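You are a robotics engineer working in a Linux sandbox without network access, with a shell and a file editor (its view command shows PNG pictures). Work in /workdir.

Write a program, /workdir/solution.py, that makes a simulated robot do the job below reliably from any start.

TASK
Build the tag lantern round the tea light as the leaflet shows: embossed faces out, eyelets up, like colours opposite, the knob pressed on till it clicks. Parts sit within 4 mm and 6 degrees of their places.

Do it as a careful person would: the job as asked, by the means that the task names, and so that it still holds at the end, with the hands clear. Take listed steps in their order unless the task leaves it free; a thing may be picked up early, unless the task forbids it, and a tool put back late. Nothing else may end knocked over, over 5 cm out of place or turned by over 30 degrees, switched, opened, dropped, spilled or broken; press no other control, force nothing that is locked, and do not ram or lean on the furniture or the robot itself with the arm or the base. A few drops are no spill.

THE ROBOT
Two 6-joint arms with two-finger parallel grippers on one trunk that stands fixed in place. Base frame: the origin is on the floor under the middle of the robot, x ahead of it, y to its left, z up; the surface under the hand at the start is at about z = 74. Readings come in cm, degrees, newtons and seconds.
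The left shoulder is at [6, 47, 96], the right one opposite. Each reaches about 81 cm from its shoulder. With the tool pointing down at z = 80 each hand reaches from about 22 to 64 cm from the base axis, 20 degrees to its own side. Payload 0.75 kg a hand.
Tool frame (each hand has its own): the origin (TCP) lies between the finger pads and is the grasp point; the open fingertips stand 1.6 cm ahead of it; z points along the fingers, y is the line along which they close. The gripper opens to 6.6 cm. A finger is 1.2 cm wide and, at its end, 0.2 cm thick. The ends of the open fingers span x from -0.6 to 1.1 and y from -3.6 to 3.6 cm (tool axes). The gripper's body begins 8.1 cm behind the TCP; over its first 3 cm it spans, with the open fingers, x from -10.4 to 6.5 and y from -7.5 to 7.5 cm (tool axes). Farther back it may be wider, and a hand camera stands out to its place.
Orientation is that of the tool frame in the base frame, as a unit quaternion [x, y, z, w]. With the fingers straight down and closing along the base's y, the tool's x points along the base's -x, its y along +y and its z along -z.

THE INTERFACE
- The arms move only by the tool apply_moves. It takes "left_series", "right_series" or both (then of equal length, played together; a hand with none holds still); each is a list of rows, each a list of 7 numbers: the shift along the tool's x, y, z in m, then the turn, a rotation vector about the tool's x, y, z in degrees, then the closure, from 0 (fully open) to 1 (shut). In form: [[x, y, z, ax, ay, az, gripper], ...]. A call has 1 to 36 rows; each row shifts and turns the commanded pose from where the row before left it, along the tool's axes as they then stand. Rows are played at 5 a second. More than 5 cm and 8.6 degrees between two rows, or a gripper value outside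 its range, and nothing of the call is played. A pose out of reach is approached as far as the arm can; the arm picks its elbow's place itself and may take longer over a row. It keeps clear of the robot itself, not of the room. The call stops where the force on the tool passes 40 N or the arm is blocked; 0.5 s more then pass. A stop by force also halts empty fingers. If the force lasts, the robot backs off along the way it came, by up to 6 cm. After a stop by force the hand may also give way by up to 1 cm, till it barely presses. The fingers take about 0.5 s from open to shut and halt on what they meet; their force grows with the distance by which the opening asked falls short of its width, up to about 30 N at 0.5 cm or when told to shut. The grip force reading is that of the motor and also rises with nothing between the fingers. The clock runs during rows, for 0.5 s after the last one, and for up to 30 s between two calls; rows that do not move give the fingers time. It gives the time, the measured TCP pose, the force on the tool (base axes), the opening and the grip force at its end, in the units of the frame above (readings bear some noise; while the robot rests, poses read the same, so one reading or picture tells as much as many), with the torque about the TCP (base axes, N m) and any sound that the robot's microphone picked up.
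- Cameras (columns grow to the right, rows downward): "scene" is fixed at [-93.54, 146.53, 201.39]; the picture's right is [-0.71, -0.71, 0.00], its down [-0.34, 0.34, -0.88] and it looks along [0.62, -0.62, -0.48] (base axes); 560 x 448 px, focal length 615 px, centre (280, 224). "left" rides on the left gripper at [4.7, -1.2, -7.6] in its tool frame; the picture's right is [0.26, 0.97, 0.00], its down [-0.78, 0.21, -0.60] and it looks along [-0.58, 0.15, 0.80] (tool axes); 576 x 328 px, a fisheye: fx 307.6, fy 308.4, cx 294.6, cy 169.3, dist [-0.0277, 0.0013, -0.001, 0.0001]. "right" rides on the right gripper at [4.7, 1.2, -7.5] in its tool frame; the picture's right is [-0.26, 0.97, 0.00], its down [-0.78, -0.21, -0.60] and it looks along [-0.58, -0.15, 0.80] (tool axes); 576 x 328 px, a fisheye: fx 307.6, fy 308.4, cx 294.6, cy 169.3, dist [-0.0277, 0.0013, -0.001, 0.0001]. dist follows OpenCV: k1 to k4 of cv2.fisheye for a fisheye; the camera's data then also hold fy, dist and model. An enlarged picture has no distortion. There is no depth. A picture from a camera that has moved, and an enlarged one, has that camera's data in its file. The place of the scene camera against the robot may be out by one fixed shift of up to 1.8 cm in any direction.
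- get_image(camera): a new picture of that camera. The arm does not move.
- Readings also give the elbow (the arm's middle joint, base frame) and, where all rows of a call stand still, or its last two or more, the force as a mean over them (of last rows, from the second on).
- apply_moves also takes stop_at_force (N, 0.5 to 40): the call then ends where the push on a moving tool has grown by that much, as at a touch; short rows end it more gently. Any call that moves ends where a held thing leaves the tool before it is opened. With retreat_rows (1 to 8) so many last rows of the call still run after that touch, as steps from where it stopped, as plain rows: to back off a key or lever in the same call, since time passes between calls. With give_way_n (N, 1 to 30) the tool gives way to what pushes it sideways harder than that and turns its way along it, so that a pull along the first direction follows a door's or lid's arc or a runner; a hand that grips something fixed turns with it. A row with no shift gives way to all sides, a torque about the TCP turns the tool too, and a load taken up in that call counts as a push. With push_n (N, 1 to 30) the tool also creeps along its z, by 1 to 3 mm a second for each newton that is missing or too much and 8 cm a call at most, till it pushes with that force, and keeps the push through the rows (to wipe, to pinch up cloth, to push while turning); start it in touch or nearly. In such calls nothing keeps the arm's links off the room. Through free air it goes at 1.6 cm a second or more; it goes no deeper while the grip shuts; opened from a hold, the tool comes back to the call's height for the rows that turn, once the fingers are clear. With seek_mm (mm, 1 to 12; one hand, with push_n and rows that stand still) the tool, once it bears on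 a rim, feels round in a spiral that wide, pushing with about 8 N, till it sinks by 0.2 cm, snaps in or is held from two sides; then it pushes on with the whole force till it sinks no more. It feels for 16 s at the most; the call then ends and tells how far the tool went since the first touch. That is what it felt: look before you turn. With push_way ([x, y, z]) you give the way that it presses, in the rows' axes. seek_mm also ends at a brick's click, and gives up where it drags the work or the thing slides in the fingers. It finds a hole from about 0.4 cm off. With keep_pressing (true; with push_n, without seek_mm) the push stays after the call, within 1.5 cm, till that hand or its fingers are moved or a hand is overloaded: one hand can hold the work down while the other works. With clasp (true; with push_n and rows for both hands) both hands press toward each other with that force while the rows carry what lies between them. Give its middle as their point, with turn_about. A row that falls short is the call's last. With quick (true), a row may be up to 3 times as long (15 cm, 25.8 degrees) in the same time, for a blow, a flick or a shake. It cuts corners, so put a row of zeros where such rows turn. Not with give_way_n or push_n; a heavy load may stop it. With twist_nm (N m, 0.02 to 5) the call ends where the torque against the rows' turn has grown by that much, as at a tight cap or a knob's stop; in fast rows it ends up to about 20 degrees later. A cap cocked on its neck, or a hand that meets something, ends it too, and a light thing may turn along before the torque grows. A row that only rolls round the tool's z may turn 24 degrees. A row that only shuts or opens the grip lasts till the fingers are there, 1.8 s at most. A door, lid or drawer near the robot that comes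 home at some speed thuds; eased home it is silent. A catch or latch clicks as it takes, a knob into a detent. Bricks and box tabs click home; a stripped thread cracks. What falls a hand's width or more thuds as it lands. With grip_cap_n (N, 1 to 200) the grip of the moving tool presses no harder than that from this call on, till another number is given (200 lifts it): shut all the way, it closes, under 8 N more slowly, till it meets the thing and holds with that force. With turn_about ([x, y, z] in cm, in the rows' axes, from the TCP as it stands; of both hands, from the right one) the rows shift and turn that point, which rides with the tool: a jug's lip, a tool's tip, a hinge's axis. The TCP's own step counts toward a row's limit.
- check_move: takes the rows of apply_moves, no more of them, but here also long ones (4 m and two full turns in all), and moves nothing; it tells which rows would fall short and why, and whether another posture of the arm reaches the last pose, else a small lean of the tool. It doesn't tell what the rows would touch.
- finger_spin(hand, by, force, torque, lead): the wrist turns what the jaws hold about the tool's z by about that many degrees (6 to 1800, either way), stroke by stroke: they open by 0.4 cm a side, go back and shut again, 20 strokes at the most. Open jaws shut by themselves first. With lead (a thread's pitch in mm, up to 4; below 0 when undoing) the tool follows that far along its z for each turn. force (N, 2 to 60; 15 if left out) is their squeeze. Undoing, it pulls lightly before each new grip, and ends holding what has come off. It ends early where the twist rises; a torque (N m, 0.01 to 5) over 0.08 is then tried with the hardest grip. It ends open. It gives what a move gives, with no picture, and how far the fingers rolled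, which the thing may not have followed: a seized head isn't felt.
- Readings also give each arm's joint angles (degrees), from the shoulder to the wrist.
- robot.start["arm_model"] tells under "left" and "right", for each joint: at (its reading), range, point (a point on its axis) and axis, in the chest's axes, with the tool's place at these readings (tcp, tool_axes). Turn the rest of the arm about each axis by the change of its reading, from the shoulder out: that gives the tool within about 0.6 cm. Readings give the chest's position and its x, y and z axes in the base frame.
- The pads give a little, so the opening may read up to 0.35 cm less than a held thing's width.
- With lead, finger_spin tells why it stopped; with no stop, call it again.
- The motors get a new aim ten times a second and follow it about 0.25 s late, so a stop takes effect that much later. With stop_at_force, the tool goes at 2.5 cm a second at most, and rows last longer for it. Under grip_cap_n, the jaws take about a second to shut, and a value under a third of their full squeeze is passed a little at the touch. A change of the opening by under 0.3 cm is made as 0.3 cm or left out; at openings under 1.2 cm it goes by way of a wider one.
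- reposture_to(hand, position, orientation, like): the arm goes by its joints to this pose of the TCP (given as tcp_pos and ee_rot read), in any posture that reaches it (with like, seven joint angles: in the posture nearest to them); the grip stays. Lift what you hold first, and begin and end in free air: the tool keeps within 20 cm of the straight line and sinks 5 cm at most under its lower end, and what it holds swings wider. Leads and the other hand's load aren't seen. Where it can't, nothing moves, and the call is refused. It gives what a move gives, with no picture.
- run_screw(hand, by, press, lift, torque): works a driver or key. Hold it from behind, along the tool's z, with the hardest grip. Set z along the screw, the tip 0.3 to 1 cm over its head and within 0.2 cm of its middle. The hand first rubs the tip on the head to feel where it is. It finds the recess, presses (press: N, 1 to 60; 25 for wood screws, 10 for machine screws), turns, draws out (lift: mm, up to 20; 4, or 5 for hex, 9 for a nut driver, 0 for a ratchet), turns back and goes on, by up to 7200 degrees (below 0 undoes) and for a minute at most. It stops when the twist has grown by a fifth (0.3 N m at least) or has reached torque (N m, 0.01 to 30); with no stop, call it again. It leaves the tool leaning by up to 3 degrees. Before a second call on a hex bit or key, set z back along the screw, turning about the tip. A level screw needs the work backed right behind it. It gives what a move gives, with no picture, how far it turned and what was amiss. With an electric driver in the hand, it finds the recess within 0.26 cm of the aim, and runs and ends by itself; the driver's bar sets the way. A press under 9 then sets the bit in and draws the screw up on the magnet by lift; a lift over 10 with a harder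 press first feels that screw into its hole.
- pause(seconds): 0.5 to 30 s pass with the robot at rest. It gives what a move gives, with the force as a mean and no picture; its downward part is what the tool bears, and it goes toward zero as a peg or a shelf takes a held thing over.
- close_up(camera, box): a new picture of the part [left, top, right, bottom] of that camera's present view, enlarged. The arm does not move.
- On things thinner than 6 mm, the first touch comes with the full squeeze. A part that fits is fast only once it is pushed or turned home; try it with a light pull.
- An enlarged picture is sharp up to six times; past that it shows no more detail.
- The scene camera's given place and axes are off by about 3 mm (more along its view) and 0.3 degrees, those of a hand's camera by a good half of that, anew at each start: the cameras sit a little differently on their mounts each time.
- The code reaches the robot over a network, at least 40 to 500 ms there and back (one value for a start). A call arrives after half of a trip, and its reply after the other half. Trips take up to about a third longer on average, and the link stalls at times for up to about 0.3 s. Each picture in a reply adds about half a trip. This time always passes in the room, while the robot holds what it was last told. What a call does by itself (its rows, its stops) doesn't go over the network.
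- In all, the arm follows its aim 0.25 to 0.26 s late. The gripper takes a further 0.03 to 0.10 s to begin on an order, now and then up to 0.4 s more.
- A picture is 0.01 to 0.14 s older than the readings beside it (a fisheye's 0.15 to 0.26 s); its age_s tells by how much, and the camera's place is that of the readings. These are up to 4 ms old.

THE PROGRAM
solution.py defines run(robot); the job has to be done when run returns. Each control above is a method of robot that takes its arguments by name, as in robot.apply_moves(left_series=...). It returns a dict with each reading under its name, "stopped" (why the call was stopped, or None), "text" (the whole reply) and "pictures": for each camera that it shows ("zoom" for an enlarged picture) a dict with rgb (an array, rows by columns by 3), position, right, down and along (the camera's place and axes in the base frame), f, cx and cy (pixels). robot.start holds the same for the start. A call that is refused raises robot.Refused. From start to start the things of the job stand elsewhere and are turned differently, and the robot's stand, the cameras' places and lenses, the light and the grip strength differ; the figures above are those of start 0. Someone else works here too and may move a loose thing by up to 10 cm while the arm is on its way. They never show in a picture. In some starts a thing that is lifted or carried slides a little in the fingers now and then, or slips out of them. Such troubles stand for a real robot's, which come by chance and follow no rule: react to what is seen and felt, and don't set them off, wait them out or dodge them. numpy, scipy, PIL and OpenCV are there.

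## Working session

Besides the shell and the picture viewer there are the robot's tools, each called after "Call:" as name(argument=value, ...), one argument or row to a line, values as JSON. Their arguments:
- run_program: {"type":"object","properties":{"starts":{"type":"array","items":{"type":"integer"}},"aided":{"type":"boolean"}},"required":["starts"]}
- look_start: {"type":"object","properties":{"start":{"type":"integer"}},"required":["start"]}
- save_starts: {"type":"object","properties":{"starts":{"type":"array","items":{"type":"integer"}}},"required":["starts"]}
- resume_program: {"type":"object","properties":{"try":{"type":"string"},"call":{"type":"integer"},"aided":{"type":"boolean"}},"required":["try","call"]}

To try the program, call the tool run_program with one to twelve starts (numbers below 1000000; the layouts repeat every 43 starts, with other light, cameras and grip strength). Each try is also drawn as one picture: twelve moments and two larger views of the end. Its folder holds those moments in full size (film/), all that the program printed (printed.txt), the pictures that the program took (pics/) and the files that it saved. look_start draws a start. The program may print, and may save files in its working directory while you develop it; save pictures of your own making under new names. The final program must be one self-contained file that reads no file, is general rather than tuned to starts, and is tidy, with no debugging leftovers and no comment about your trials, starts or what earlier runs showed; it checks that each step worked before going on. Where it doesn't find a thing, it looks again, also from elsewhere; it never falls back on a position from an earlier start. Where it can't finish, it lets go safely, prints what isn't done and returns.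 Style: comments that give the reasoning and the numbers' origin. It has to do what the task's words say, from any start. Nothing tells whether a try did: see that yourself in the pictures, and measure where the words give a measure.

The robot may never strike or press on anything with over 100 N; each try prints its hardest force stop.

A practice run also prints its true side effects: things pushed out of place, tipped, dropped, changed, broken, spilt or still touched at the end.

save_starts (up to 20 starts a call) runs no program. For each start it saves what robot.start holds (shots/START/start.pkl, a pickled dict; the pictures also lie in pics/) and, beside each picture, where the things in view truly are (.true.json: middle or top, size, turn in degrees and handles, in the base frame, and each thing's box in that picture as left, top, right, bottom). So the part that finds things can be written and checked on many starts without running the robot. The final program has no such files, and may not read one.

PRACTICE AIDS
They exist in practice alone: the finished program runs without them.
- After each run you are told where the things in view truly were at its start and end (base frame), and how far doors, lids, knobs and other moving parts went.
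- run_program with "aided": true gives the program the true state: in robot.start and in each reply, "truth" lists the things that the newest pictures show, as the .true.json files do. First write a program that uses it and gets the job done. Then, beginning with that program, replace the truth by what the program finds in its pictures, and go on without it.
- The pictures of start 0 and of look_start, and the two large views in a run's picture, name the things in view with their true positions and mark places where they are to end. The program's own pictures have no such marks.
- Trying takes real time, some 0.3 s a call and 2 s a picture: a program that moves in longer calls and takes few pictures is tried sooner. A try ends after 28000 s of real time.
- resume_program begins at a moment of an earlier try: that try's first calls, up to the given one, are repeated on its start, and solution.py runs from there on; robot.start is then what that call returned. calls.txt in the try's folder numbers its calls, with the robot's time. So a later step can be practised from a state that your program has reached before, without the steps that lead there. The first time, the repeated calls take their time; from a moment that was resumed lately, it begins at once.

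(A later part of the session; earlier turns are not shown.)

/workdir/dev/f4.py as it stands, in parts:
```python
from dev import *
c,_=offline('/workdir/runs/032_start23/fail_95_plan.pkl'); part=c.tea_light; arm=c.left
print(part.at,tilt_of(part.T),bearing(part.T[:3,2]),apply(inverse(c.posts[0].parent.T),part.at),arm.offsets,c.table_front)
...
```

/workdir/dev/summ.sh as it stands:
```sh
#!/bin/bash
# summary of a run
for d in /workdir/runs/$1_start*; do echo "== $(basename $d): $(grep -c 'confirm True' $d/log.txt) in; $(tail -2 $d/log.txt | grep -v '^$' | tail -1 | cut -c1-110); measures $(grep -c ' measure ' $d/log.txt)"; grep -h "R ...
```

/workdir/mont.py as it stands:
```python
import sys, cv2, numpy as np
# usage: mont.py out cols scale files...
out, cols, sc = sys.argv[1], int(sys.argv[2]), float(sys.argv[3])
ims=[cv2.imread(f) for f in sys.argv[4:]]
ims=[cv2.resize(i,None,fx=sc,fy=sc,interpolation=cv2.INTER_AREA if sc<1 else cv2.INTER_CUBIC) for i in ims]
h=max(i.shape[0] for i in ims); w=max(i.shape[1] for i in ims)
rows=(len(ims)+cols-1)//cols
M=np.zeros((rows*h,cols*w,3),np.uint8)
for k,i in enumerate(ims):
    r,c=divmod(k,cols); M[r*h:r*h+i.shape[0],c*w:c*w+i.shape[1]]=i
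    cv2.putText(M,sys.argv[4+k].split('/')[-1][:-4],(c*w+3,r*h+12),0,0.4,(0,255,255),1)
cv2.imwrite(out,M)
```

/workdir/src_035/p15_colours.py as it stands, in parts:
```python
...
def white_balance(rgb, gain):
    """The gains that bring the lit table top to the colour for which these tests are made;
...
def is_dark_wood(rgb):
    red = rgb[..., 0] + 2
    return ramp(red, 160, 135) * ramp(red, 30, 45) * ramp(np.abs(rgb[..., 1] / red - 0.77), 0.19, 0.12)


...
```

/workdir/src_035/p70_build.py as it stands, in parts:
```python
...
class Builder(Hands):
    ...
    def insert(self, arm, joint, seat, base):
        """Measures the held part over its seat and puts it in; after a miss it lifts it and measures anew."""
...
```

Call:
run_program(
  starts=[27,28,29,50,69,74,88,95,101,109,115,132],
  aided=true,
)

```text
start 27: the program ran to its end; ended at 1612 s after 879 calls; force stops 0; side effects: none; picture: runs/036_start27/film.png
truly, at the start (base frame, cm): lantern foot middle [40.5, -0.3, 75.1], turned -148.0 degrees; battery tea light middle [36.8, 15.9, 76.6], turned -101.0 degrees; grooved post middle [53.4, 34.0, 81.5], turned -86.0 degrees; grooved post middle [53.8, 28.1, 81.5], turned -86.0 degrees; grooved post middle [54.3, 22.1, 81.5], turned -86.0 degrees; grooved post middle [54.8, 16.1, 81.5], turned -86.0 degrees; pink pierced tag middle [46.1, -22.7, 80.2], turned -89.0 degrees; teal pierced tag middle [46.2, -33.7, 80.2], turned -89.0 degrees; pink pierced tag middle [52.2, -33.7, 80.2], turned -89.0 degrees; teal pierced tag middle [52.1, -22.7, 80.2], turned -89.0 degrees; lantern top frame middle [42.3, 34.7, 75.8], turned 10.0 degrees; copper roof middle [31.9, -14.0, 77.1], turned -59.0 degrees; roof knob middle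 [47.9, -43.2, 75.1], turned -122.0 degrees; lantern tag board middle [42.2, -28.3, 75.5], turned -89.0 degrees; lantern post board middle [45.6, 24.4, 75.1], turned -86.0 degrees
truly, at the end (base frame, cm): lantern foot middle [35.7, -6.0, 75.1], turned -168.0 degrees; battery tea light middle [35.8, -6.1, 77.5], turned 169.0 degrees; grooved post middle [32.0, -3.6, 81.3], turned -168.0 degrees; grooved post middle [38.1, -2.3, 81.3], turned -168.0 degrees; grooved post middle [33.3, -9.8, 81.3], turned -168.0 degrees; grooved post middle [39.4, -8.5, 81.3], turned -168.0 degrees; pink pierced tag middle [38.8, -5.4, 81.6], turned 103.0 degrees; teal pierced tag middle [36.4, -9.2, 81.6], turned 11.0 degrees; pink pierced tag middle [32.7, -6.7, 81.6], turned -78.0 degrees; teal pierced tag middle [35.1, -2.9, 81.6], turned -168.0 degrees; lantern top frame middle [35.8, -6.1, 87.7], turned 12.0 degrees; copper roof middle [42.3, 18.9, 77.4], turned -30.0 degrees; lantern post board middle [45.2, 24.5, 75.1], turned -86.0 degrees; lantern tag board middle [42.1, -28.3, 75.5], turned -90.0 degrees; lantern leaflet middle [79.3, 1.6, 87.3], turned -103.0 degrees
foot: the foot isn't where it should be; looking again

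start 28: the program ran to its end; ended at 1434 s after 854 calls; force stops 0; side effects: none; picture: runs/036_start28/film.png
truly, at the start (base frame, cm): lantern foot middle [48.1, 2.7, 75.1], turned 140.0 degrees; battery tea light middle [44.3, 21.6, 76.6], turned -73.0 degrees; grooved post middle [53.5, 35.5, 81.5], turned -90.0 degrees; grooved post middle [53.5, 29.5, 81.5], turned -90.0 degrees; grooved post middle [53.5, 23.5, 81.5], turned -90.0 degrees; grooved post middle [53.5, 17.5, 81.5], turned -90.0 degrees; pink pierced tag middle [46.1, -20.8, 80.2], turned -79.0 degrees; teal pierced tag middle [48.2, -31.6, 80.2], turned -79.0 degrees; pink pierced tag middle [54.1, -30.5, 80.2], turned -79.0 degrees; teal pierced tag middle [52.0, -19.7, 80.2], turned -79.0 degrees; lantern top frame middle [42.6, 32.1, 76.1], turned 59.0 degrees; copper roof middle [35.7, -14.6, 77.4], turned 137.0 degrees; roof knob middle [49.9, -38.5, 75.9], turned -44.0 degrees; lantern tag board middle [43.2, -26.9, 75.5], turned -79.0 degrees; lantern post board middle [45.0, 26.5, 75.1], turned -90.0 degrees
truly, at the end (base frame, cm): lantern foot middle [35.8, -6.4, 75.1], turned 100.0 degrees; battery tea light middle [35.8, -6.4, 77.5], turned -39.0 degrees; grooved post middle [32.1, -3.8, 81.3], turned 10.0 degrees; grooved post middle [38.3, -2.7, 81.3], turned -170.0 degrees; grooved post middle [33.2, -10.1, 81.3], turned -170.0 degrees; grooved post middle [39.4, -8.9, 81.3], turned -170.0 degrees; teal pierced tag middle [36.4, -9.5, 81.6], turned 10.0 degrees; pink pierced tag middle [32.7, -6.9, 81.6], turned -80.0 degrees; teal pierced tag middle [35.3, -3.3, 81.6], turned -170.0 degrees; lantern top frame middle [35.8, -6.4, 87.7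], turned -80.0 degrees; copper roof middle [35.8, -6.4, 90.0], turned 101.0 degrees; roof knob middle [35.8, -6.4, 92.9], turned -1.0 degrees; lantern post board middle [44.7, 26.4, 75.1], turned -91.0 degrees; lantern tag board middle [43.1, -27.0, 75.5], turned -80.0 degrees
tea light: the tea light isn't where it should be; trying again

start 29: the program ran to its end; ended at 1530 s after 985 calls; force stops 0; side effects: none; picture: runs/036_start29/film.png
truly, at the start (base frame, cm): lantern foot middle [39.1, -8.3, 75.1], turned -149.0 degrees; battery tea light middle [44.4, 2.9, 76.6], turned 143.0 degrees; grooved post middle [55.0, 25.2, 81.5], turned -85.0 degrees; grooved post middle [55.6, 19.2, 81.5], turned -85.0 degrees; grooved post middle [56.1, 13.2, 81.5], turned -85.0 degrees; grooved post middle [56.6, 7.3, 81.5], turned -85.0 degrees; pink pierced tag middle [47.4, -31.3, 80.2], turned -87.0 degrees; teal pierced tag middle [48.1, -42.2, 80.2], turned -87.0 degrees; pink pierced tag middle [54.1, -41.9, 80.2], turned -87.0 degrees; teal pierced tag middle [53.4, -30.9, 80.2], turned -87.0 degrees; lantern top frame middle [41.1, 26.8, 75.8], turned 16.0 degrees; copper roof middle [32.4, -26.5, 77.5], turned -178.0 degrees; roof knob middle [38.4, -52.9, 75.1], turned 154.0 degrees; lantern tag board middle [43.8, -37.0, 75.5], turned -87.0 degrees; inking leaflet middle [68.1, 81.0, 85.3], turned -90.0 degrees
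truly, at the end (base frame, cm): lantern foot middle [35.6, -5.9, 75.1], turned -170.0 degrees; grooved post middle [32.0, -3.3, 81.3], turned -170.0 degrees; grooved post middle [38.2, -2.2, 81.3], turned -170.0 degrees; grooved post middle [33.0, -9.5, 81.3], turned -170.0 degrees; grooved post middle [39.3, -8.5, 81.3], turned -171.0 degrees; pink pierced tag middle [38.8, -5.4, 81.6], turned 100.0 degrees; teal pierced tag middle [36.2, -9.0, 81.6], turned 10.0 degrees; pink pierced tag middle [32.6, -6.4, 81.6], turned -80.0 degrees; teal pierced tag middle [35.2, -2.8, 81.6], turned -170.0 degrees; lantern top frame middle [35.7, -5.9, 87.7], turned 9.0 degrees; copper roof middle [35.8, -5.9, 90.0], turned -171.0 degrees; roof knob middle [35.8, -5.9, 92.9], turned 31.0 degrees; lantern tag board middle [43.4, -37.0, 75.5], turned -87.0 degrees; lantern post board middle [47.1, 15.4, 75.1], turned -85.0 degrees
frame: the frame has slipped out of the fingers; trying again
roof: the roof has slipped out of the fingers; trying again

start 50: the program ran to its end; ended at 1176 s after 717 calls; force stops 0; side effects: none; picture: runs/036_start50/film.png
truly, at the start (base frame, cm): lantern foot middle [34.9, -2.2, 75.1], turned 35.0 degrees; battery tea light middle [47.2, 12.2, 76.3], turned -179.0 degrees; grooved post middle [48.5, 35.5, 81.5], turned -90.0 degrees; grooved post middle [48.5, 29.5, 81.5], turned -90.0 degrees; grooved post middle [48.5, 23.5, 81.5], turned -90.0 degrees; grooved post middle [48.5, 17.5, 81.5], turned -90.0 degrees; pink pierced tag middle [42.7, -21.2, 80.2], turned -86.0 degrees; teal pierced tag middle [43.4, -32.2, 80.2], turned -86.0 degrees; pink pierced tag middle [49.4, -31.8, 80.2], turned -86.0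 degrees; teal pierced tag middle [48.7, -20.8, 80.2], turned -86.0 degrees; lantern top frame middle [41.2, 39.7, 75.5], turned 94.0 degrees; copper roof middle [33.6, -16.3, 77.5], turned 112.0 degrees; roof knob middle [35.1, -29.4, 75.9], turned 141.0 degrees; lantern tag board middle [39.1, -27.0, 75.5], turned -86.0 degrees; lantern post board middle [40.0, 26.5, 75.1], turned -90.0 degrees; lantern leaflet middle [71.4, -2.6, 87.3], turned -76.0 degrees
truly, at the end (base frame, cm): lantern foot middle [34.1, -6.1, 75.1], turned 10.0 degrees; grooved post middle [30.5, -3.5, 81.3], turned -80.0 degrees; grooved post middle [36.7, -2.4, 81.3], turned -170.0 degrees; grooved post middle [31.5, -9.8, 81.3], turned -170.0 degrees; grooved post middle [37.8, -8.7, 81.3], turned -170.0 degrees; teal pierced tag middle [34.6, -9.3, 81.6], turned 9.0 degrees; pink pierced tag middle [31.1, -6.7, 81.6], turned -80.0 degrees; teal pierced tag middle [33.6, -3.0, 81.6], turned -170.0 degrees; lantern top frame middle [34.1, -6.1, 87.7], turned -80.0 degrees; copper roof middle [34.1, -6.1, 90.0], turned -171.0 degrees; roof knob middle [34.1, -6.1, 92.9], turned 121.0 degrees; lantern post board middle [39.6, 26.5, 75.1], turned -90.0 degrees; lantern tag board middle [38.9, -27.0, 75.5], turned -86.0 degrees
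frame: the frame isn't where it should be; trying again

start 69: the program ran to its end; ended at 1456 s after 780 calls; force stops 0; side effects: none; picture: runs/036_start69/film.png
truly, at the start (base frame, cm): lantern foot middle [57.0, -2.0, 75.1], turned -118.0 degrees; battery tea light middle [43.5, 12.6, 76.6], turned 82.0 degrees; grooved post middle [58.9, 32.6, 81.5], turned -97.0 degrees; grooved post middle [58.1, 26.6, 81.5], turned -97.0 degrees; grooved post middle [57.4, 20.7, 81.5], turned -97.0 degrees; grooved post middle [56.7, 14.7, 81.5], turned -97.0 degrees; pink pierced tag middle [54.0, -21.7, 80.2], turned -87.0 degrees; teal pierced tag middle [54.7, -32.7, 80.2], turned -87.0 degrees; pink pierced tag middle [60.7, -32.3, 80.2], turned -87.0 degrees; teal pierced tag middle [60.0, -21.3, 80.2], turned -87.0 degrees; lantern top frame middle [49.4, 32.1, 76.1], turned -143.0 degrees; copper roof middle [35.5, -21.9, 77.1], turned -132.0 degrees; roof knob middle [50.9, -40.2, 75.9], turned -55.0 degrees; lantern tag board middle [50.3, -27.4, 75.5], turned -87.0 degrees
truly, at the end (base frame, cm): lantern foot middle [37.3, -6.9, 75.1], turned -81.0 degrees; grooved post middle [33.7, -4.3, 81.3], turned -171.0 degrees; grooved post middle [39.9, -3.3, 81.3], turned -171.0 degrees; grooved post middle [34.7, -10.6, 81.3], turned -171.0 degrees; grooved post middle [41.0, -9.5, 81.3], turned -171.0 degrees; teal pierced tag middle [37.9, -10.0, 81.6], turned 9.0 degrees; pink pierced tag middle [34.2, -7.4, 81.6], turned -81.0 degrees; lantern top frame middle [37.4, -7.0, 87.7], turned 99.0 degrees; copper roof middle [37.4, -7.0, 90.0], turned -171.0 degrees; roof knob middle [37.4, -7.0, 92.9], turned -16.0 degrees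; lantern tag board middle [50.2, -27.4, 75.5], turned -87.0 degrees; lantern post board middle [48.8, 25.0, 75.1], turned -97.0 degrees
foot: the foot isn't where it should be; looking again

start 74: the program ran to its end; ended at 1270 s after 855 calls; force stops 0; side effects: none; picture: runs/036_start74/film.png
truly, at the start (base frame, cm): lantern foot middle [42.6, -4.4, 75.1], turned -9.0 degrees; battery tea light middle [33.3, 14.9, 76.3], turned 133.0 degrees; grooved post middle [56.3, 32.2, 81.5], turned -107.0 degrees; grooved post middle [54.6, 26.5, 81.5], turned -107.0 degrees; grooved post middle [52.8, 20.8, 81.5], turned -107.0 degrees; grooved post middle [51.0, 15.0, 81.5], turned -107.0 degrees; pink pierced tag middle [49.0, -23.0, 80.2], turned -90.0 degrees; teal pierced tag middle [49.0, -34.0, 80.2], turned -90.0 degrees; pink pierced tag middle [55.0, -34.0, 80.2], turned -90.0 degrees; teal pierced tag middle [55.0, -23.0, 80.2], turned -90.0 degrees; lantern top frame middle [43.0, 38.2, 76.0], turned 151.0 degrees; copper roof middle [31.2, -20.7, 77.3], turned 32.0 degrees; roof knob middle [50.3, -40.1, 75.9], turned 178.0 degrees; lantern tag board middle [45.0, -28.5, 75.5], turned -90.0 degrees; lantern post board middle [45.6, 26.1, 75.1], turned -107.0 degrees
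truly, at the end (base frame, cm): lantern foot middle [36.1, -5.3, 75.1], turned 10.0 degrees; battery tea light middle [36.0, -5.4, 77.5], turned 113.0 degrees; grooved post middle [32.4, -2.8, 81.3], turned -170.0 degrees; grooved post middle [38.6, -1.7, 81.3], turned -170.0 degrees; grooved post middle [33.5, -9.0, 81.3], turned -171.0 degrees; grooved post middle [39.7, -7.9, 81.3], turned -170.0 degrees; teal pierced tag middle [36.7, -8.5, 81.6], turned 10.0 degrees; pink pierced tag middle [33.0, -5.9, 81.6], turned -80.0 degrees; teal pierced tag middle [35.6, -2.2, 81.6], turned -170.0 degrees; lantern top frame middle [36.1, -5.4, 87.7], turned 100.0 degrees; copper roof middle [36.1, -5.4, 90.0], turned 10.0 degrees; roof knob middle [36.1, -5.4, 92.9], turned -113.0 degrees; lantern tag board middle [44.9, -28.5, 75.5], turned -90.0 degrees; lantern post board middle [45.3, 26.0, 75.1], turned -108.0 degrees

start 88: the program ran to its end; ended at 1519 s after 1008 calls; force stops 0; side effects: none; picture: runs/036_start88/film.png
truly, at the start (base frame, cm): lantern foot middle [51.3, 2.7, 75.1], turned -148.0 degrees; battery tea light middle [39.8, 12.5, 76.3], turned 160.0 degrees; grooved post middle [53.5, 35.5, 81.5], turned -90.0 degrees; grooved post middle [53.5, 29.5, 81.5], turned -90.0 degrees; grooved post middle [53.5, 23.5, 81.5], turned -90.0 degrees; grooved post middle [53.5, 17.5, 81.5], turned -90.0 degrees; pink pierced tag middle [48.7, -20.9, 80.2], turned -85.0 degrees; teal pierced tag middle [49.7, -31.8, 80.2], turned -85.0 degrees; pink pierced tag middle [55.7, -31.3, 80.2], turned -85.0 degrees; teal pierced tag middle [54.7, -20.3, 80.2], turned -85.0 degrees; lantern top frame middle [46.8, 29.5,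 75.8], turned -88.0 degrees; copper roof middle [34.2, -16.1, 77.5], turned -107.0 degrees; roof knob middle [44.0, -43.0, 75.1], turned 13.0 degrees; lantern tag board middle [45.2, -26.7, 75.5], turned -85.0 degrees; lantern post board middle [45.0, 26.5, 75.1], turned -90.0 degrees
truly, at the end (base frame, cm): lantern foot middle [34.6, -7.3, 75.1], turned -171.0 degrees; grooved post middle [31.0, -4.6, 81.3], turned -170.0 degrees; grooved post middle [37.2, -3.6, 81.3], turned -171.0 degrees; grooved post middle [32.0, -10.9, 81.3], turned -171.0 degrees; grooved post middle [38.2, -9.9, 81.3], turned -171.0 degrees; pink pierced tag middle [35.1, -10.4, 81.6], turned 9.0 degrees; pink pierced tag middle [34.1, -4.1, 81.6], turned -171.0 degrees; teal pierced tag middle [31.5, -7.7, 81.6], turned -81.0 degrees; lantern top frame middle [34.6, -7.3, 87.7], turned -171.0 degrees; copper roof middle [34.7, -7.2, 90.0], turned -171.0 degrees; roof knob middle [34.7, -7.2, 92.9], turned 77.0 degrees; lantern post board middle [44.5, 26.5, 75.1], turned -91.0 degrees; lantern tag board middle [44.9, -26.7, 75.5], turned -85.0 degrees
roof: the roof has slipped out of the fingers; trying again

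start 95: the program ran to its end; ended at 1163 s after 809 calls; force stops 0; side effects: none; picture: runs/036_start95/film.png
truly, at the start (base frame, cm): lantern foot middle [51.5, -1.2, 75.1], turned -68.0 degrees; battery tea light middle [59.3, 32.2, 76.3], turned -37.0 degrees; grooved post middle [53.5, 35.5, 81.5], turned -90.0 degrees; grooved post middle [53.5, 29.5, 81.5], turned -90.0 degrees; grooved post middle [53.5, 23.5, 81.5], turned -90.0 degrees; grooved post middle [53.5, 17.5, 81.5], turned -90.0 degrees; pink pierced tag middle [49.0, -23.0, 80.2], turned -90.0 degrees; teal pierced tag middle [49.0, -34.0, 80.2], turned -90.0 degrees; pink pierced tag middle [55.0, -34.0, 80.2], turned -90.0 degrees; teal pierced tag middle [55.0, -23.0, 80.2], turned -90.0 degrees; lantern top frame middle [43.4, 38.0, 75.8], turned 144.0 degrees; copper roof middle [35.0, -16.7, 77.4], turned -156.0 degrees; roof knob middle [43.6, -29.7, 75.9], turned 143.0 degrees; lantern tag board middle [45.0, -28.5, 75.5], turned -90.0 degrees; lantern post board middle [45.0, 26.5, 75.1], turned -90.0 degrees
truly, at the end (base frame, cm): lantern foot middle [34.7, -5.5, 75.1], turned -79.0 degrees; battery tea light middle [34.8, -5.5, 77.5], turned -31.0 degrees; grooved post middle [38.4, -8.0, 81.3], turned -79.0 degrees; grooved post middle [31.0, -3.0, 81.3], turned -169.0 degrees; grooved post middle [37.2, -1.8, 81.3], turned -169.0 degrees; grooved post middle [32.2, -9.2, 81.3], turned -169.0 degrees; teal pierced tag middle [35.3, -8.6, 81.6], turned 11.0 degrees; pink pierced tag middle [31.6, -6.1, 81.6], turned -79.0 degrees; teal pierced tag middle [34.1, -2.4, 81.6], turned -169.0 degrees; lantern top frame middle [34.7, -5.5,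 87.7], turned 101.0 degrees; copper roof middle [34.7, -5.6, 90.0], turned -169.0 degrees; roof knob middle [34.7, -5.6, 92.9], turned -178.0 degrees; lantern tag board middle [44.8, -28.5, 75.5], turned -90.0 degrees; lantern post board middle [44.4, 26.4, 75.1], turned -90.0 degrees

start 101: the program ran to its end; ended at 1402 s after 842 calls; force stops 0; side effects: none; picture: runs/036_start101/film.png
truly, at the start (base frame, cm): lantern foot middle [42.8, -1.9, 75.1], turned 110.0 degrees; battery tea light middle [47.7, 21.7, 76.6], turned 59.0 degrees; grooved post middle [55.4, 34.9, 81.5], turned -90.0 degrees; grooved post middle [55.4, 28.9, 81.5], turned -90.0 degrees; grooved post middle [55.4, 22.9, 81.5], turned -90.0 degrees; grooved post middle [55.4, 16.9, 81.5], turned -90.0 degrees; pink pierced tag middle [49.2, -22.9, 80.2], turned -90.0 degrees; teal pierced tag middle [49.2, -33.9, 80.2], turned -90.0 degrees; pink pierced tag middle [55.2, -33.9, 80.2], turned -90.0 degrees; teal pierced tag middle [55.2, -22.9, 80.2], turned -90.0 degrees; lantern top frame middle [46.9, 34.0, 76.0], turned 142.0 degrees; copper roof middle [30.8, -25.9, 77.1], turned -52.0 degrees; roof knob middle [46.2, -35.1, 75.9], turned -63.0 degrees; lantern tag board middle [45.2, -28.5, 75.5], turned -90.0 degrees; lantern post board middle [46.9, 25.9, 75.1], turned -90.0 degrees
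truly, at the end (base frame, cm): lantern foot middle [35.3, -6.1, 75.1], turned 100.0 degrees; grooved post middle [31.6, -3.5, 81.3], turned -170.0 degrees; grooved post middle [37.8, -2.4, 81.3], turned -170.0 degrees; grooved post middle [32.7, -9.8, 81.3], turned -170.0 degrees; grooved post middle [38.9, -8.6, 81.3], turned -170.0 degrees; teal pierced tag middle [35.8, -9.2, 81.6], turned 10.0 degrees; pink pierced tag middle [32.2, -6.6, 81.6], turned -80.0 degrees; teal pierced tag middle [34.7, -3.0, 81.6], turned -170.0 degrees; lantern top frame middle [35.3, -6.1, 87.7], turned 100.0 degrees; copper roof middle [35.2, -6.2, 90.0], turned -80.0 degrees; roof knob middle [35.2, -6.2, 92.9], turned -24.0 degrees; lantern tag board middle [44.8, -28.5, 75.5], turned -90.0 degrees; lantern post board middle [46.4, 25.8, 75.1], turned -90.0 degrees

start 109: the program ran to its end; ended at 52 s after 23 calls; force stops 0; side effects: none; picture: runs/036_start109/film.png
truly, at the start (base frame, cm): lantern foot middle [46.7, -1.9, 75.1], turned 5.0 degrees; battery tea light middle [53.5, 13.7, 76.3], turned 42.0 degrees; grooved post middle [52.0, 33.1, 81.5], turned -102.0 degrees; grooved post middle [50.7, 27.2, 81.5], turned -102.0 degrees; grooved post middle [49.5, 21.4, 81.5], turned -102.0 degrees; grooved post middle [48.2, 15.5, 81.5], turned -102.0 degrees; pink pierced tag middle [44.0, -23.0, 80.2], turned -90.0 degrees; teal pierced tag middle [44.0, -34.0, 80.2], turned -90.0 degrees; pink pierced tag middle [50.0, -34.0, 80.2], turned -90.0 degrees; teal pierced tag middle [50.0, -23.0, 80.2], turned -90.0 degrees; lantern top frame middle [38.0, 38.0, 76.0], turned 91.0 degrees; copper roof middle [30.8, -16.6, 77.4],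 turned -6.0 degrees; roof knob middle [44.7, -45.9, 75.1], turned 115.0 degrees; lantern tag board middle [40.0, -28.5, 75.5], turned -90.0 degrees; lantern post board middle [41.8, 26.1, 75.1], turned -102.0 degrees; lantern leaflet middle [71.1, -1.9, 87.3], turned -87.0 degrees
truly, at the end (base frame, cm): lantern foot middle [46.7, -1.9, 75.1], turned 5.0 degrees; battery tea light middle [53.5, 13.7, 76.3], turned 42.0 degrees; grooved post middle [52.0, 33.1, 81.5], turned -102.0 degrees; grooved post middle [50.7, 27.2, 81.5], turned -102.0 degrees; grooved post middle [49.5, 21.4, 81.5], turned -102.0 degrees; grooved post middle [48.2, 15.5, 81.5], turned -102.0 degrees; pink pierced tag middle [44.0, -23.0, 80.2], turned -90.0 degrees; teal pierced tag middle [44.0, -34.0, 80.2], turned -90.0 degrees; pink pierced tag middle [50.0, -34.0, 80.2], turned -90.0 degrees; teal pierced tag middle [50.0, -23.0, 80.2], turned -90.0 degrees; lantern top frame middle [38.0, 38.0, 76.0], turned 91.0 degrees; copper roof middle [30.8, -16.6, 77.4], turned -6.0 degrees; roof knob middle [44.7, -45.9, 75.1], turned 115.0 degrees; lantern leaflet middle [71.1, -1.9, 87.3], turned -87.0 degrees; lantern tag board middle [40.0, -28.5, 75.5], turned -90.0 degrees; lantern post board middle [41.8, 26.1, 75.1], turned -102.0 degrees

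start 115: the program ran to its end; ended at 20 s after 11 calls; force stops 0; side effects: none; picture: runs/036_start115/film.png
truly, at the start (base frame, cm): lantern foot middle [39.1, -8.3, 75.1], turned -149.0 degrees; battery tea light middle [44.4, 2.9, 76.6], turned 143.0 degrees; grooved post middle [55.0, 25.2, 81.5], turned -85.0 degrees; grooved post middle [55.6, 19.2, 81.5], turned -85.0 degrees; grooved post middle [56.1, 13.2, 81.5], turned -85.0 degrees; grooved post middle [56.6, 7.3, 81.5], turned -85.0 degrees; pink pierced tag middle [47.4, -31.3, 80.2], turned -87.0 degrees; teal pierced tag middle [48.1, -42.2, 80.2], turned -87.0 degrees; pink pierced tag middle [54.1, -41.9, 80.2], turned -87.0 degrees; teal pierced tag middle [53.4, -30.9, 80.2], turned -87.0 degrees; lantern top frame middle [41.1, 26.8, 75.8], turned 16.0 degrees; copper roof middle [32.4, -26.5, 77.5], turned -178.0 degrees; roof knob middle [38.4, -52.9, 75.1], turned 154.0 degrees; lantern post board middle [47.4, 15.5, 75.1], turned -85.0 degrees; lantern tag board middle [43.8, -37.0, 75.5], turned -87.0 degrees
truly, at the end (base frame, cm): lantern foot middle [39.1, -8.3, 75.1], turned -149.0 degrees; battery tea light middle [44.4, 2.9, 76.6], turned 143.0 degrees; grooved post middle [55.0, 25.2, 81.5], turned -85.0 degrees; grooved post middle [55.6, 19.2, 81.5], turned -85.0 degrees; grooved post middle [56.1, 13.2, 81.5], turned -85.0 degrees; grooved post middle [56.6, 7.3, 81.5], turned -85.0 degrees; pink pierced tag middle [47.4, -31.3, 80.2], turned -87.0 degrees; teal pierced tag middle [48.1, -42.2, 80.2], turned -87.0 degrees; pink pierced tag middle [54.1, -41.9, 80.2], turned -87.0 degrees; teal pierced tag middle [53.4, -30.9, 80.2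], turned -87.0 degrees; lantern top frame middle [41.1, 26.8, 75.8], turned 16.0 degrees; copper roof middle [32.4, -26.5, 77.5], turned -178.0 degrees; roof knob middle [38.4, -52.9, 75.1], turned 154.0 degrees; lantern post board middle [47.4, 15.5, 75.1], turned -85.0 degrees; lantern tag board middle [43.8, -37.0, 75.5], turned -87.0 degrees; lantern leaflet middle [78.0, -12.5, 87.3], turned -89.0 degrees

start 132: the program ran to its end; ended at 1440 s after 892 calls; force stops 0; side effects: none; picture: runs/036_start132/film.png
truly, at the start (base frame, cm): lantern foot middle [49.8, -6.7, 75.1], turned 95.0 degrees; battery tea light middle [48.3, 18.5, 76.6], turned 117.0 degrees; grooved post middle [54.1, 34.1, 81.5], turned -76.0 degrees; grooved post middle [55.5, 28.3, 81.5], turned -76.0 degrees; grooved post middle [56.9, 22.5, 81.5], turned -76.0 degrees; grooved post middle [58.3, 16.6, 81.5], turned -76.0 degrees; pink pierced tag middle [48.8, -22.1, 80.2], turned -88.0 degrees; teal pierced tag middle [49.2, -33.1, 80.2], turned -88.0 degrees; pink pierced tag middle [55.2, -32.9, 80.2], turned -88.0 degrees; teal pierced tag middle [54.8, -21.9, 80.2], turned -88.0 degrees; lantern top frame middle [38.5, 35.4, 75.4], turned -70.0 degrees; copper roof middle [30.8, -33.3, 77.2], turned -139.0 degrees; roof knob middle [40.9, -31.8, 75.9], turned -100.0 degrees; lantern tag board middle [45.0, -27.7, 75.5], turned -88.0 degrees; inking leaflet middle [68.1, 91.0, 85.3], turned -90.0 degrees
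truly, at the end (base frame, cm): lantern foot middle [34.8, -4.9, 75.1], turned 101.0 degrees; grooved post middle [31.1, -2.4, 81.3], turned -169.0 degrees; grooved post middle [37.3, -1.2, 81.3], turned -169.0 degrees; grooved post middle [32.3, -8.6, 81.3], turned -169.0 degrees; grooved post middle [38.5, -7.4, 81.3], turned -169.0 degrees; teal pierced tag middle [35.4, -8.0, 81.6], turned 12.0 degrees; pink pierced tag middle [31.7, -5.5, 81.6], turned -79.0 degrees; teal pierced tag middle [34.2, -1.8, 81.6], turned -169.0 degrees; lantern top frame middle [34.8, -4.9, 87.7], turned 11.0 degrees; copper roof middle [34.8, -4.9, 90.0], turned -167.0 degrees; roof knob middle [34.8, -4.9, 92.9], turned -93.0 degrees; lantern tag board middle [44.7, -27.7, 75.5], turned -88.0 degrees; lantern post board middle [47.4, 23.4, 75.1], turned -76.0 degrees
roof: the roof won't go in; trying again
```

```bash
cd /workdir; dev/summ.sh 036 200 8; grep -h mount runs/036_*/log.txt; for s in 109 115; do echo; tail -30 runs/036_start$s/log.txt | cut -c1-220; done; tail -40 runs/036_start27/log.txt | cut -c1-240
```

```text
== 036_start101: 12 in;  842  919s ALL DONE; measures 48
838:snap 
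== 036_start109: 0 in; load.Lost: the foot isn't where it should be; measures 0

== 036_start115: 0 in; load.Lost: the foot isn't where it should be; measures 0

== 036_start132: 12 in;  892  958s ALL DONE; measures 52
 779  831s !! RECOVER roof Trouble("the roof won't go in") ['keep_trying:228', '<lambda>:216', 'place:248', 'insert:322']
888:snap 
== 036_start27: 10 in; load.Trouble: the roof could not be put in its place; measures 34
  57   65s plan NONE roof
 669  689s plan NONE roof
 669  689s plan NONE roof
 686  704s plan NONE roof
 686  704s plan NONE roof
 702  716s plan NONE roof
 702  716s plan NONE roof
 719  726s plan NONE roof

== 036_start28: 12 in;  854  900s ALL DONE; measures 46
  98   98s !! RECOVER tea light Lost("the tea light isn't where it should be") ['keep_trying:228', '<lambda>:216', 'place:246', 'take:165']
850:snap 
== 036_start29: 12 in;  985 1027s ALL DONE; measures 54
 384  381s confirm False [-0.11 -0.48  0.11] [ 1.  -0.7  0.6] [  0.76 248.  ] tag at [32.92 -5.67 81.71] yaw -168 tilt 1.2 | err [0.52 0.83 0.11] yaw 2 true tilt 90
 674  721s !! RECOVER frame Slipped('the frame has slipped out of the fingers') ['keep_trying:228', '<lambda>:216', 'place:247', 'lift:178', 'line:263', 'follow:230', 'play:209']
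 774  817s !! RECOVER roof Slipped('the roof has slipped out of the fingers') ['keep_trying:228', '<lambda>:216', 'place:247', 'lift:177', 'line:263', 'follow:230', 'play:209']
981:snap 
== 036_start50: 12 in;  717  729s ALL DONE; measures 32
 516  513s !! RECOVER frame Lost("the frame isn't where it should be") ['keep_trying:228', '<lambda>:216', 'place:246', 'take:165']
713:snap 
== 036_start69: 12 in;  780  868s ALL DONE; measures 42
776:snap 
== 036_start74: 12 in;  855  884s ALL DONE; measures 54
851:snap 
== 036_start88: 12 in; 1008 1028s ALL DONE; measures 62
  67   73s !! RECOVER roof Slipped('the roof has slipped out of the fingers') ['keep_trying:228', '<lambda>:90', 'lay_anew:239', 'lift:177', 'line:263', 'follow:230', 'play:209']
1004:snap 
== 036_start95: 12 in;  809  787s ALL DONE; measures 46
  77   78s plan NONE tea light
  77   78s plan NONE tea light
  77   78s plan NONE tea light
  77   78s plan NONE tea light
805:snap 
   1    1s mount left [  0.98 178.  ] [-0.01  0.17  0.03]
   2    2s mount right [  0.97 178.  ] [ 0.04 -0.09  0.32]
   1    1s mount left [  0.93 178.  ] [-0.08  0.    0.22]
   2    2s mount right [  0.98 178.  ] [-0.01  0.1  -0.3 ]
   1    2s mount left [  0.98 178.  ] [ 0.04 -0.   -0.53]
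   2    3s mount right [  1. 178.] [ 0.01 -0.02  0.21]
   1    1s mount left [  1. 178.] [ 0.11  0.07 -0.09]
   2    2s mount right [  1. 178.] [-0.09  0.01  0.16]
   1    1s mount left [  0.88 178.  ] [ 0.17 -0.01  0.03]
   2    2s mount right [  1. 178.] [ 0.14 -0.08  0.55]
   1    1s mount left [  0.94 178.  ] [ 0.04  0.05 -0.01]
   2    2s mount right [  1. 178.] [-0.19  0.06 -0.21]
   1    1s mount left [  1. 176.] [ 0.19  0.14 -0.03]
   2    2s mount right [  1. 176.] [-0.08 -0.01  0.09]
   1    1s mount left [  0.98 178.  ] [-0.03 -0.02 -0.2 ]
   2    2s mount right [  1. 178.] [-0.    0.26 -0.02]
   1    1s mount left [  1. 178.] [-0.03  0.08 -0.12]
   2    2s mount right [  0.99 178.  ] [-0.06  0.15  0.28]
   1    1s mount left [  0.96 178.  ] [0.09 0.15 0.56]
   2    2s mount right [  1. 178.] [ 0.08 -0.05  0.16]
   1    1s mount left [  0.99 178.  ] [-0.   -0.02 -0.35]
   2    2s mount right [  1. 178.] [-0.02 -0.11  0.01]
   1    2s mount left [  0.99 178.  ] [-0.04  0.06  0.21]
   2    3s mount right [  1. 178.] [-0.08  0.09 -0.08]

   1    1s mount left [  0.93 178.  ] [-0.08  0.    0.22]
   2    2s mount right [  0.98 178.  ] [-0.01  0.1  -0.3 ]
   6    5s   examine foot [44.  -2.5] share 0.96
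   9    9s   examine foot [48.5  1.5] share 0.98
  12   12s   examine foot [46.5  1. ] share 0.96
  23   25s Traceback (most recent call last):
  File "solution.py", line 5, in run
    c=Builder(robot); c.build(); c.clear_hands(); log('ALL DONE')
                      ~~~~~~~^^
  File "/workdir/src/p70_build.py", line 39, in build
    self.survey()
    ~~~~~~~~~~~^^
  File "/workdir/src/p55_survey.py", line 77, in survey
    self.calibrate()
    ~~~~~~~~~~~~~~^^
  File "/workdir/src/p55_survey.py", line 118, in calibrate
    self.sight_foot(arm, slant, swing, bool(sightings))
    ~~~~~~~~~~~~~~~^^^^^^^^^^^^^^^^^^^^^^^^^^^^^^^^^^^^
  File "/workdir/src/p55_survey.py", line 139, in sight_foot
    raise Lost(self.foot)
load.Lost: the foot isn't where it should be


   1    2s mount left [  0.98 178.  ] [ 0.04 -0.   -0.53]
   2    3s mount right [  1. 178.] [ 0.01 -0.02  0.21]
  11   11s Traceback (most recent call last):
  File "solution.py", line 5, in run
    c=Builder(robot); c.build(); c.clear_hands(); log('ALL DONE')
                      ~~~~~~~^^
  File "/workdir/src/p70_build.py", line 39, in build
    self.survey()
    ~~~~~~~~~~~^^
  File "/workdir/src/p55_survey.py", line 77, in survey
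    self.calibrate()
    ~~~~~~~~~~~~~~^^
  File "/workdir/src/p55_survey.py", line 118, in calibrate
    self.sight_foot(arm, slant, swing, bool(sightings))
    ~~~~~~~~~~~~~~~^^^^^^^^^^^^^^^^^^^^^^^^^^^^^^^^^^^^
  File "/workdir/src/p55_survey.py", line 139, in sight_foot
    raise Lost(self.foot)
load.Lost: the foot isn't where it should be

 836  808s   touchy line miss [-0.23  0.26 -0.54  0.61  0.71  0.1 ] F [0.8, -0.6, -3.6] 
 840  811s   touchy line miss [ 0.01  0.02  0.03 -0.19 -0.22  0.24] F [1.3, -0.7, 0.8] 
 840  811s set down roof at [42.15 19.01 77.16] yaw 60 tilt 0.3 | err [-0.35  0.11 -0.44] yaw -1 true tilt 0 F [1.3, -0.7, 0.8]
 843  814s plan NONE roof
 843  814s plan NONE roof
 843  814s plan left roof pick lean 0 toward 0 x [-0.87  0.5   0.  ] seat lean 0 toward 0 x [-0.87  0.5   0.  ] [42.12 19.   75.8 ] tilt 0 q [36. 33. 92.  4. 53.  7.] [36. 33. 92.  4. 53.  6.]
 850  819s   at grip [  0.82 520.  ] roof at [42.15 19.08 77.27] yaw 60 tilt 0.2 | err [-0.25  0.08 -0.13] yaw -1 true tilt 0
 852  820s   settled [ 0.21 -0.26  0.83] mm
 853  821s took [  0.28 520.  ] open 2.9 F [-0.9, -0.5, 0.0] roof at [42.23 19.03 77.4 ] yaw 60 tilt 0.2 | err [-0.27  0.13 -0.  ] yaw -1 true tilt 0
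 854  821s   touchy line miss [-0.19  0.23 -0.44  0.65  0.82  0.15] F [0.8, 0.2, -4.1] 
 858  824s   touchy line miss [-0.12  0.01 -0.04  0.31  0.22  0.02] F [-4.8, 3.1, 1.4] 
 858  824s set down roof at [42.   19.02 77.09] yaw 60 tilt 0.4 | err [-0.3   0.12 -0.31] yaw -1 true tilt 0 F [-4.8, 3.1, 1.4]
 861  827s plan NONE roof
 861  827s plan NONE roof
 861  828s plan left roof pick lean 0 toward 0 x [-0.87  0.5   0.  ] seat lean 0 toward 0 x [-0.87  0.5   0.  ] [42.12 19.   75.8 ] tilt 0 q [36. 33. 93.  4. 53.  7.] [36. 33. 92.  4. 53.  6.]
 868  834s   at grip [  0.81 520.  ] roof at [42.   19.05 77.27] yaw 60 tilt 0.2 | err [-0.3   0.15 -0.13] yaw -1 true tilt 0
 871  835s   settled [ 0.25 -0.11  0.45] mm
 872  835s took [  0.41 520.  ] open 2.9 F [0.5, 0.3, 0.9] roof at [42.04 19.09 77.3 ] yaw 60 tilt 0.1 | err [-0.26  0.09 -0.1 ] yaw -1 true tilt 0
 873  836s   touchy line miss [-0.01  0.05 -0.19  0.24  0.22  0.15] F [-0.6, -0.1, -4.2] 
 877  839s   touchy line miss [-0.08 -0.04 -0.03 -0.01  0.33 -0.1 ] F [-0.1, -1.6, 1.7] 
 877  839s set down roof at [42.03 18.96 77.1 ] yaw 60 tilt 0.3 | err [-0.27  0.06 -0.4 ] yaw -0 true tilt 0 F [-0.1, -1.6, 1.7]
 879  841s Traceback (most recent call last):
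  File "solution.py", line 5, in run
    c=Builder(robot); c.build(); c.clear_hands(); log('ALL DONE')
                      ~~~~~~~^^
  File "/workdir/src/p70_build.py", line 45, in build
    self.set_roof()
    ~~~~~~~~~~~~~^^
  File "/workdir/src/p70_build.py", line 174, in set_roof
    self.fit(self.right, self.roof, self.frame, spun(pose(FRAME_HEIGHT * UP), 90), [self.frame])
    ~~~~~~~~^^^^^^^^^^^^^^^^^^^^^^^^^^^^^^^^^^^^^^^^^^^^^^^^^^^^^^^^^^^^^^^^^^^^^^^^^^^^^^^^^^^^
  File "/workdir/dev/dev.py", line 31, in w
    r=f(self,*a,**k); g(self,r,*a,**k); return r
  File "/workdir/src/p70_build.py", line 216, in fit
    self.keep_trying(arm, part, lambda: self.place(arm, part, parent, seats, base))
    ~~~~~~~~~~~~~~~~^^^^^^^^^^^^^^^^^^^^^^^^^^^^^^^^^^^^^^^^^^^^^^^^^^^^^^^^^^^^^^^
  File "/workdir/src/p70_build.py", line 233, in keep_trying
    raise Trouble(f"the {part.name} could not be put in its place")
load.Trouble: the roof could not be put in its place
```

```bash
cd /workdir; ls runs/036_start115/ runs/036_start115/pics runs/036_start109/pics; cut -c1-200 runs/036_start115/moves.txt; python mont.py /tmp/a.png 3 0.9 runs/036_start115/pics/*left.png
```

```text
runs/036_start109/pics:
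000_left.json
000_left.png
000_right.json
000_right.png
000_scene.json
000_scene.png
001_left.json
001_left.png
002_right.json
002_right.png
006_left.json
006_left.png
007_zoom.json
007_zoom.png
010_left.json
010_left.png
011_zoom.json
011_zoom.png
014_left.json
014_left.png
015_zoom.json
015_zoom.png
020_right.json
020_right.png
022_right.json
022_right.png
025_right.json
025_right.png
028_right.json
028_right.png
031_right.json
031_right.png

runs/036_start115/:
calls.txt
film
film.png
log.txt
moves.txt
pics
printed.txt
solution.py

runs/036_start115/pics:
000_left.json
000_left.png
000_right.json
000_right.png
000_scene.json
000_scene.png
001_left.json
001_left.png
002_right.json
002_right.png
006_left.json
006_left.png
008_left.json
008_left.png
011_left.json
011_left.png
013_left.json
013_left.png
3 apply_moves right 9 {} t 2.8 [32.1, -40.05, 105.2] q [14.9, -17.1, 0.0, 109.5, 0.0, 87.1, -5.0] F [3.0, 1.8, 1.9] op 6.6  []
4 apply_moves left 23 {} t 8.1 [39.96, 3.34, 94.59] q [56.2, 35.0, 0.0, 61.3, -11.7, 74.4, -37.8] F [6.3, -8.8, 0.5] op 6.6  []
6 apply_moves left 16 {} t 12.3 [35.27, 14.46, 94.83] q [44.0, 10.1, 0.0, 100.2, 10.5, 57.3, 6.5] F [4.3, -4.2, -1.4] op 6.6  []
8 apply_moves left 18 {} t 16.8 [36.09, -0.76, 98.3] q [56.2, 33.9, 0.0, 56.0, 4.6, 76.4, -18.5] F [-6.3, 7.8, -1.3] op 6.6  []
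10 apply_moves left 9 {} t 19.6 [46.28, 8.12, 98.17] q [42.2, 32.7, 0.0, 58.3, 5.2, 75.2, -19.3] F [9.1, -7.7, 1.4] op 6.6  []
```

View /tmp/a.png

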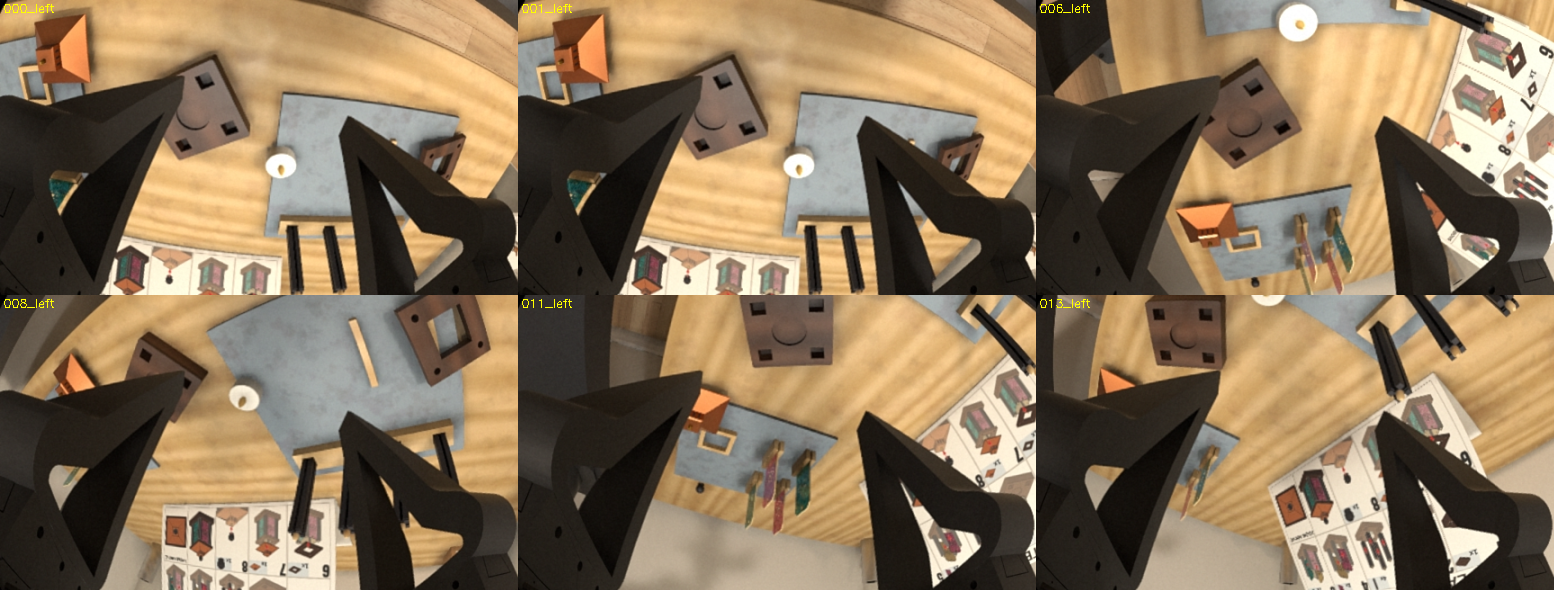

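```bash
cd /workdir/dev; cat > /tmp/t.py <<'E'
import sys; sys.path.insert(0,'/workdir/dev')
from load import *
from PIL import Image
for f,box in (('036_start115/pics/011_left.png',(275,15,305,60)),('036_start115/pics/006_left.png',(255,90,300,110)),('036_start109/pics/020_right.png',None),('036_start109/pics/022_right.png',None)):
    rgb=np.array(Image.open('/workdir/runs/'+f).convert('RGB'))
    g=white_balance(rgb,np.ones(3)); print(f,g)
    x=rgb*g
    if box: 
        p=x[box[1]:box[3],box[0]:box[2]].reshape(-1,3); print(np.median(p,0),np.median(rgb[box[1]:box[3],box[0]:box[2]].reshape(-1,3),0),is_dark_wood(p).mean())
    cv2.imwrite('/tmp/w_%s.png'%f[-12:-4].replace('/','_'),np.hstack([rgb[:,:,::-1],np.repeat((is_dark_wood(x)*255).astype('u1')[...,None],3,2)]))
E
python /tmp/t.py; cd ..; python mont.py /tmp/a.png 1 1 /tmp/w_*.png
```

```text
036_start115/pics/011_left.png [0.87 0.84 0.83]
[91.33 70.05 57.93] [105.  83.  70.] 0.9818887306459931
036_start115/pics/006_left.png [0.83 0.8  0.79]
[159.69 125.95  84.2 ] [193. 157. 107.] 0.3676770894788594
036_start109/pics/020_right.png [0.9  0.91 0.88]
036_start109/pics/022_right.png [0.96 0.97 0.94]
```

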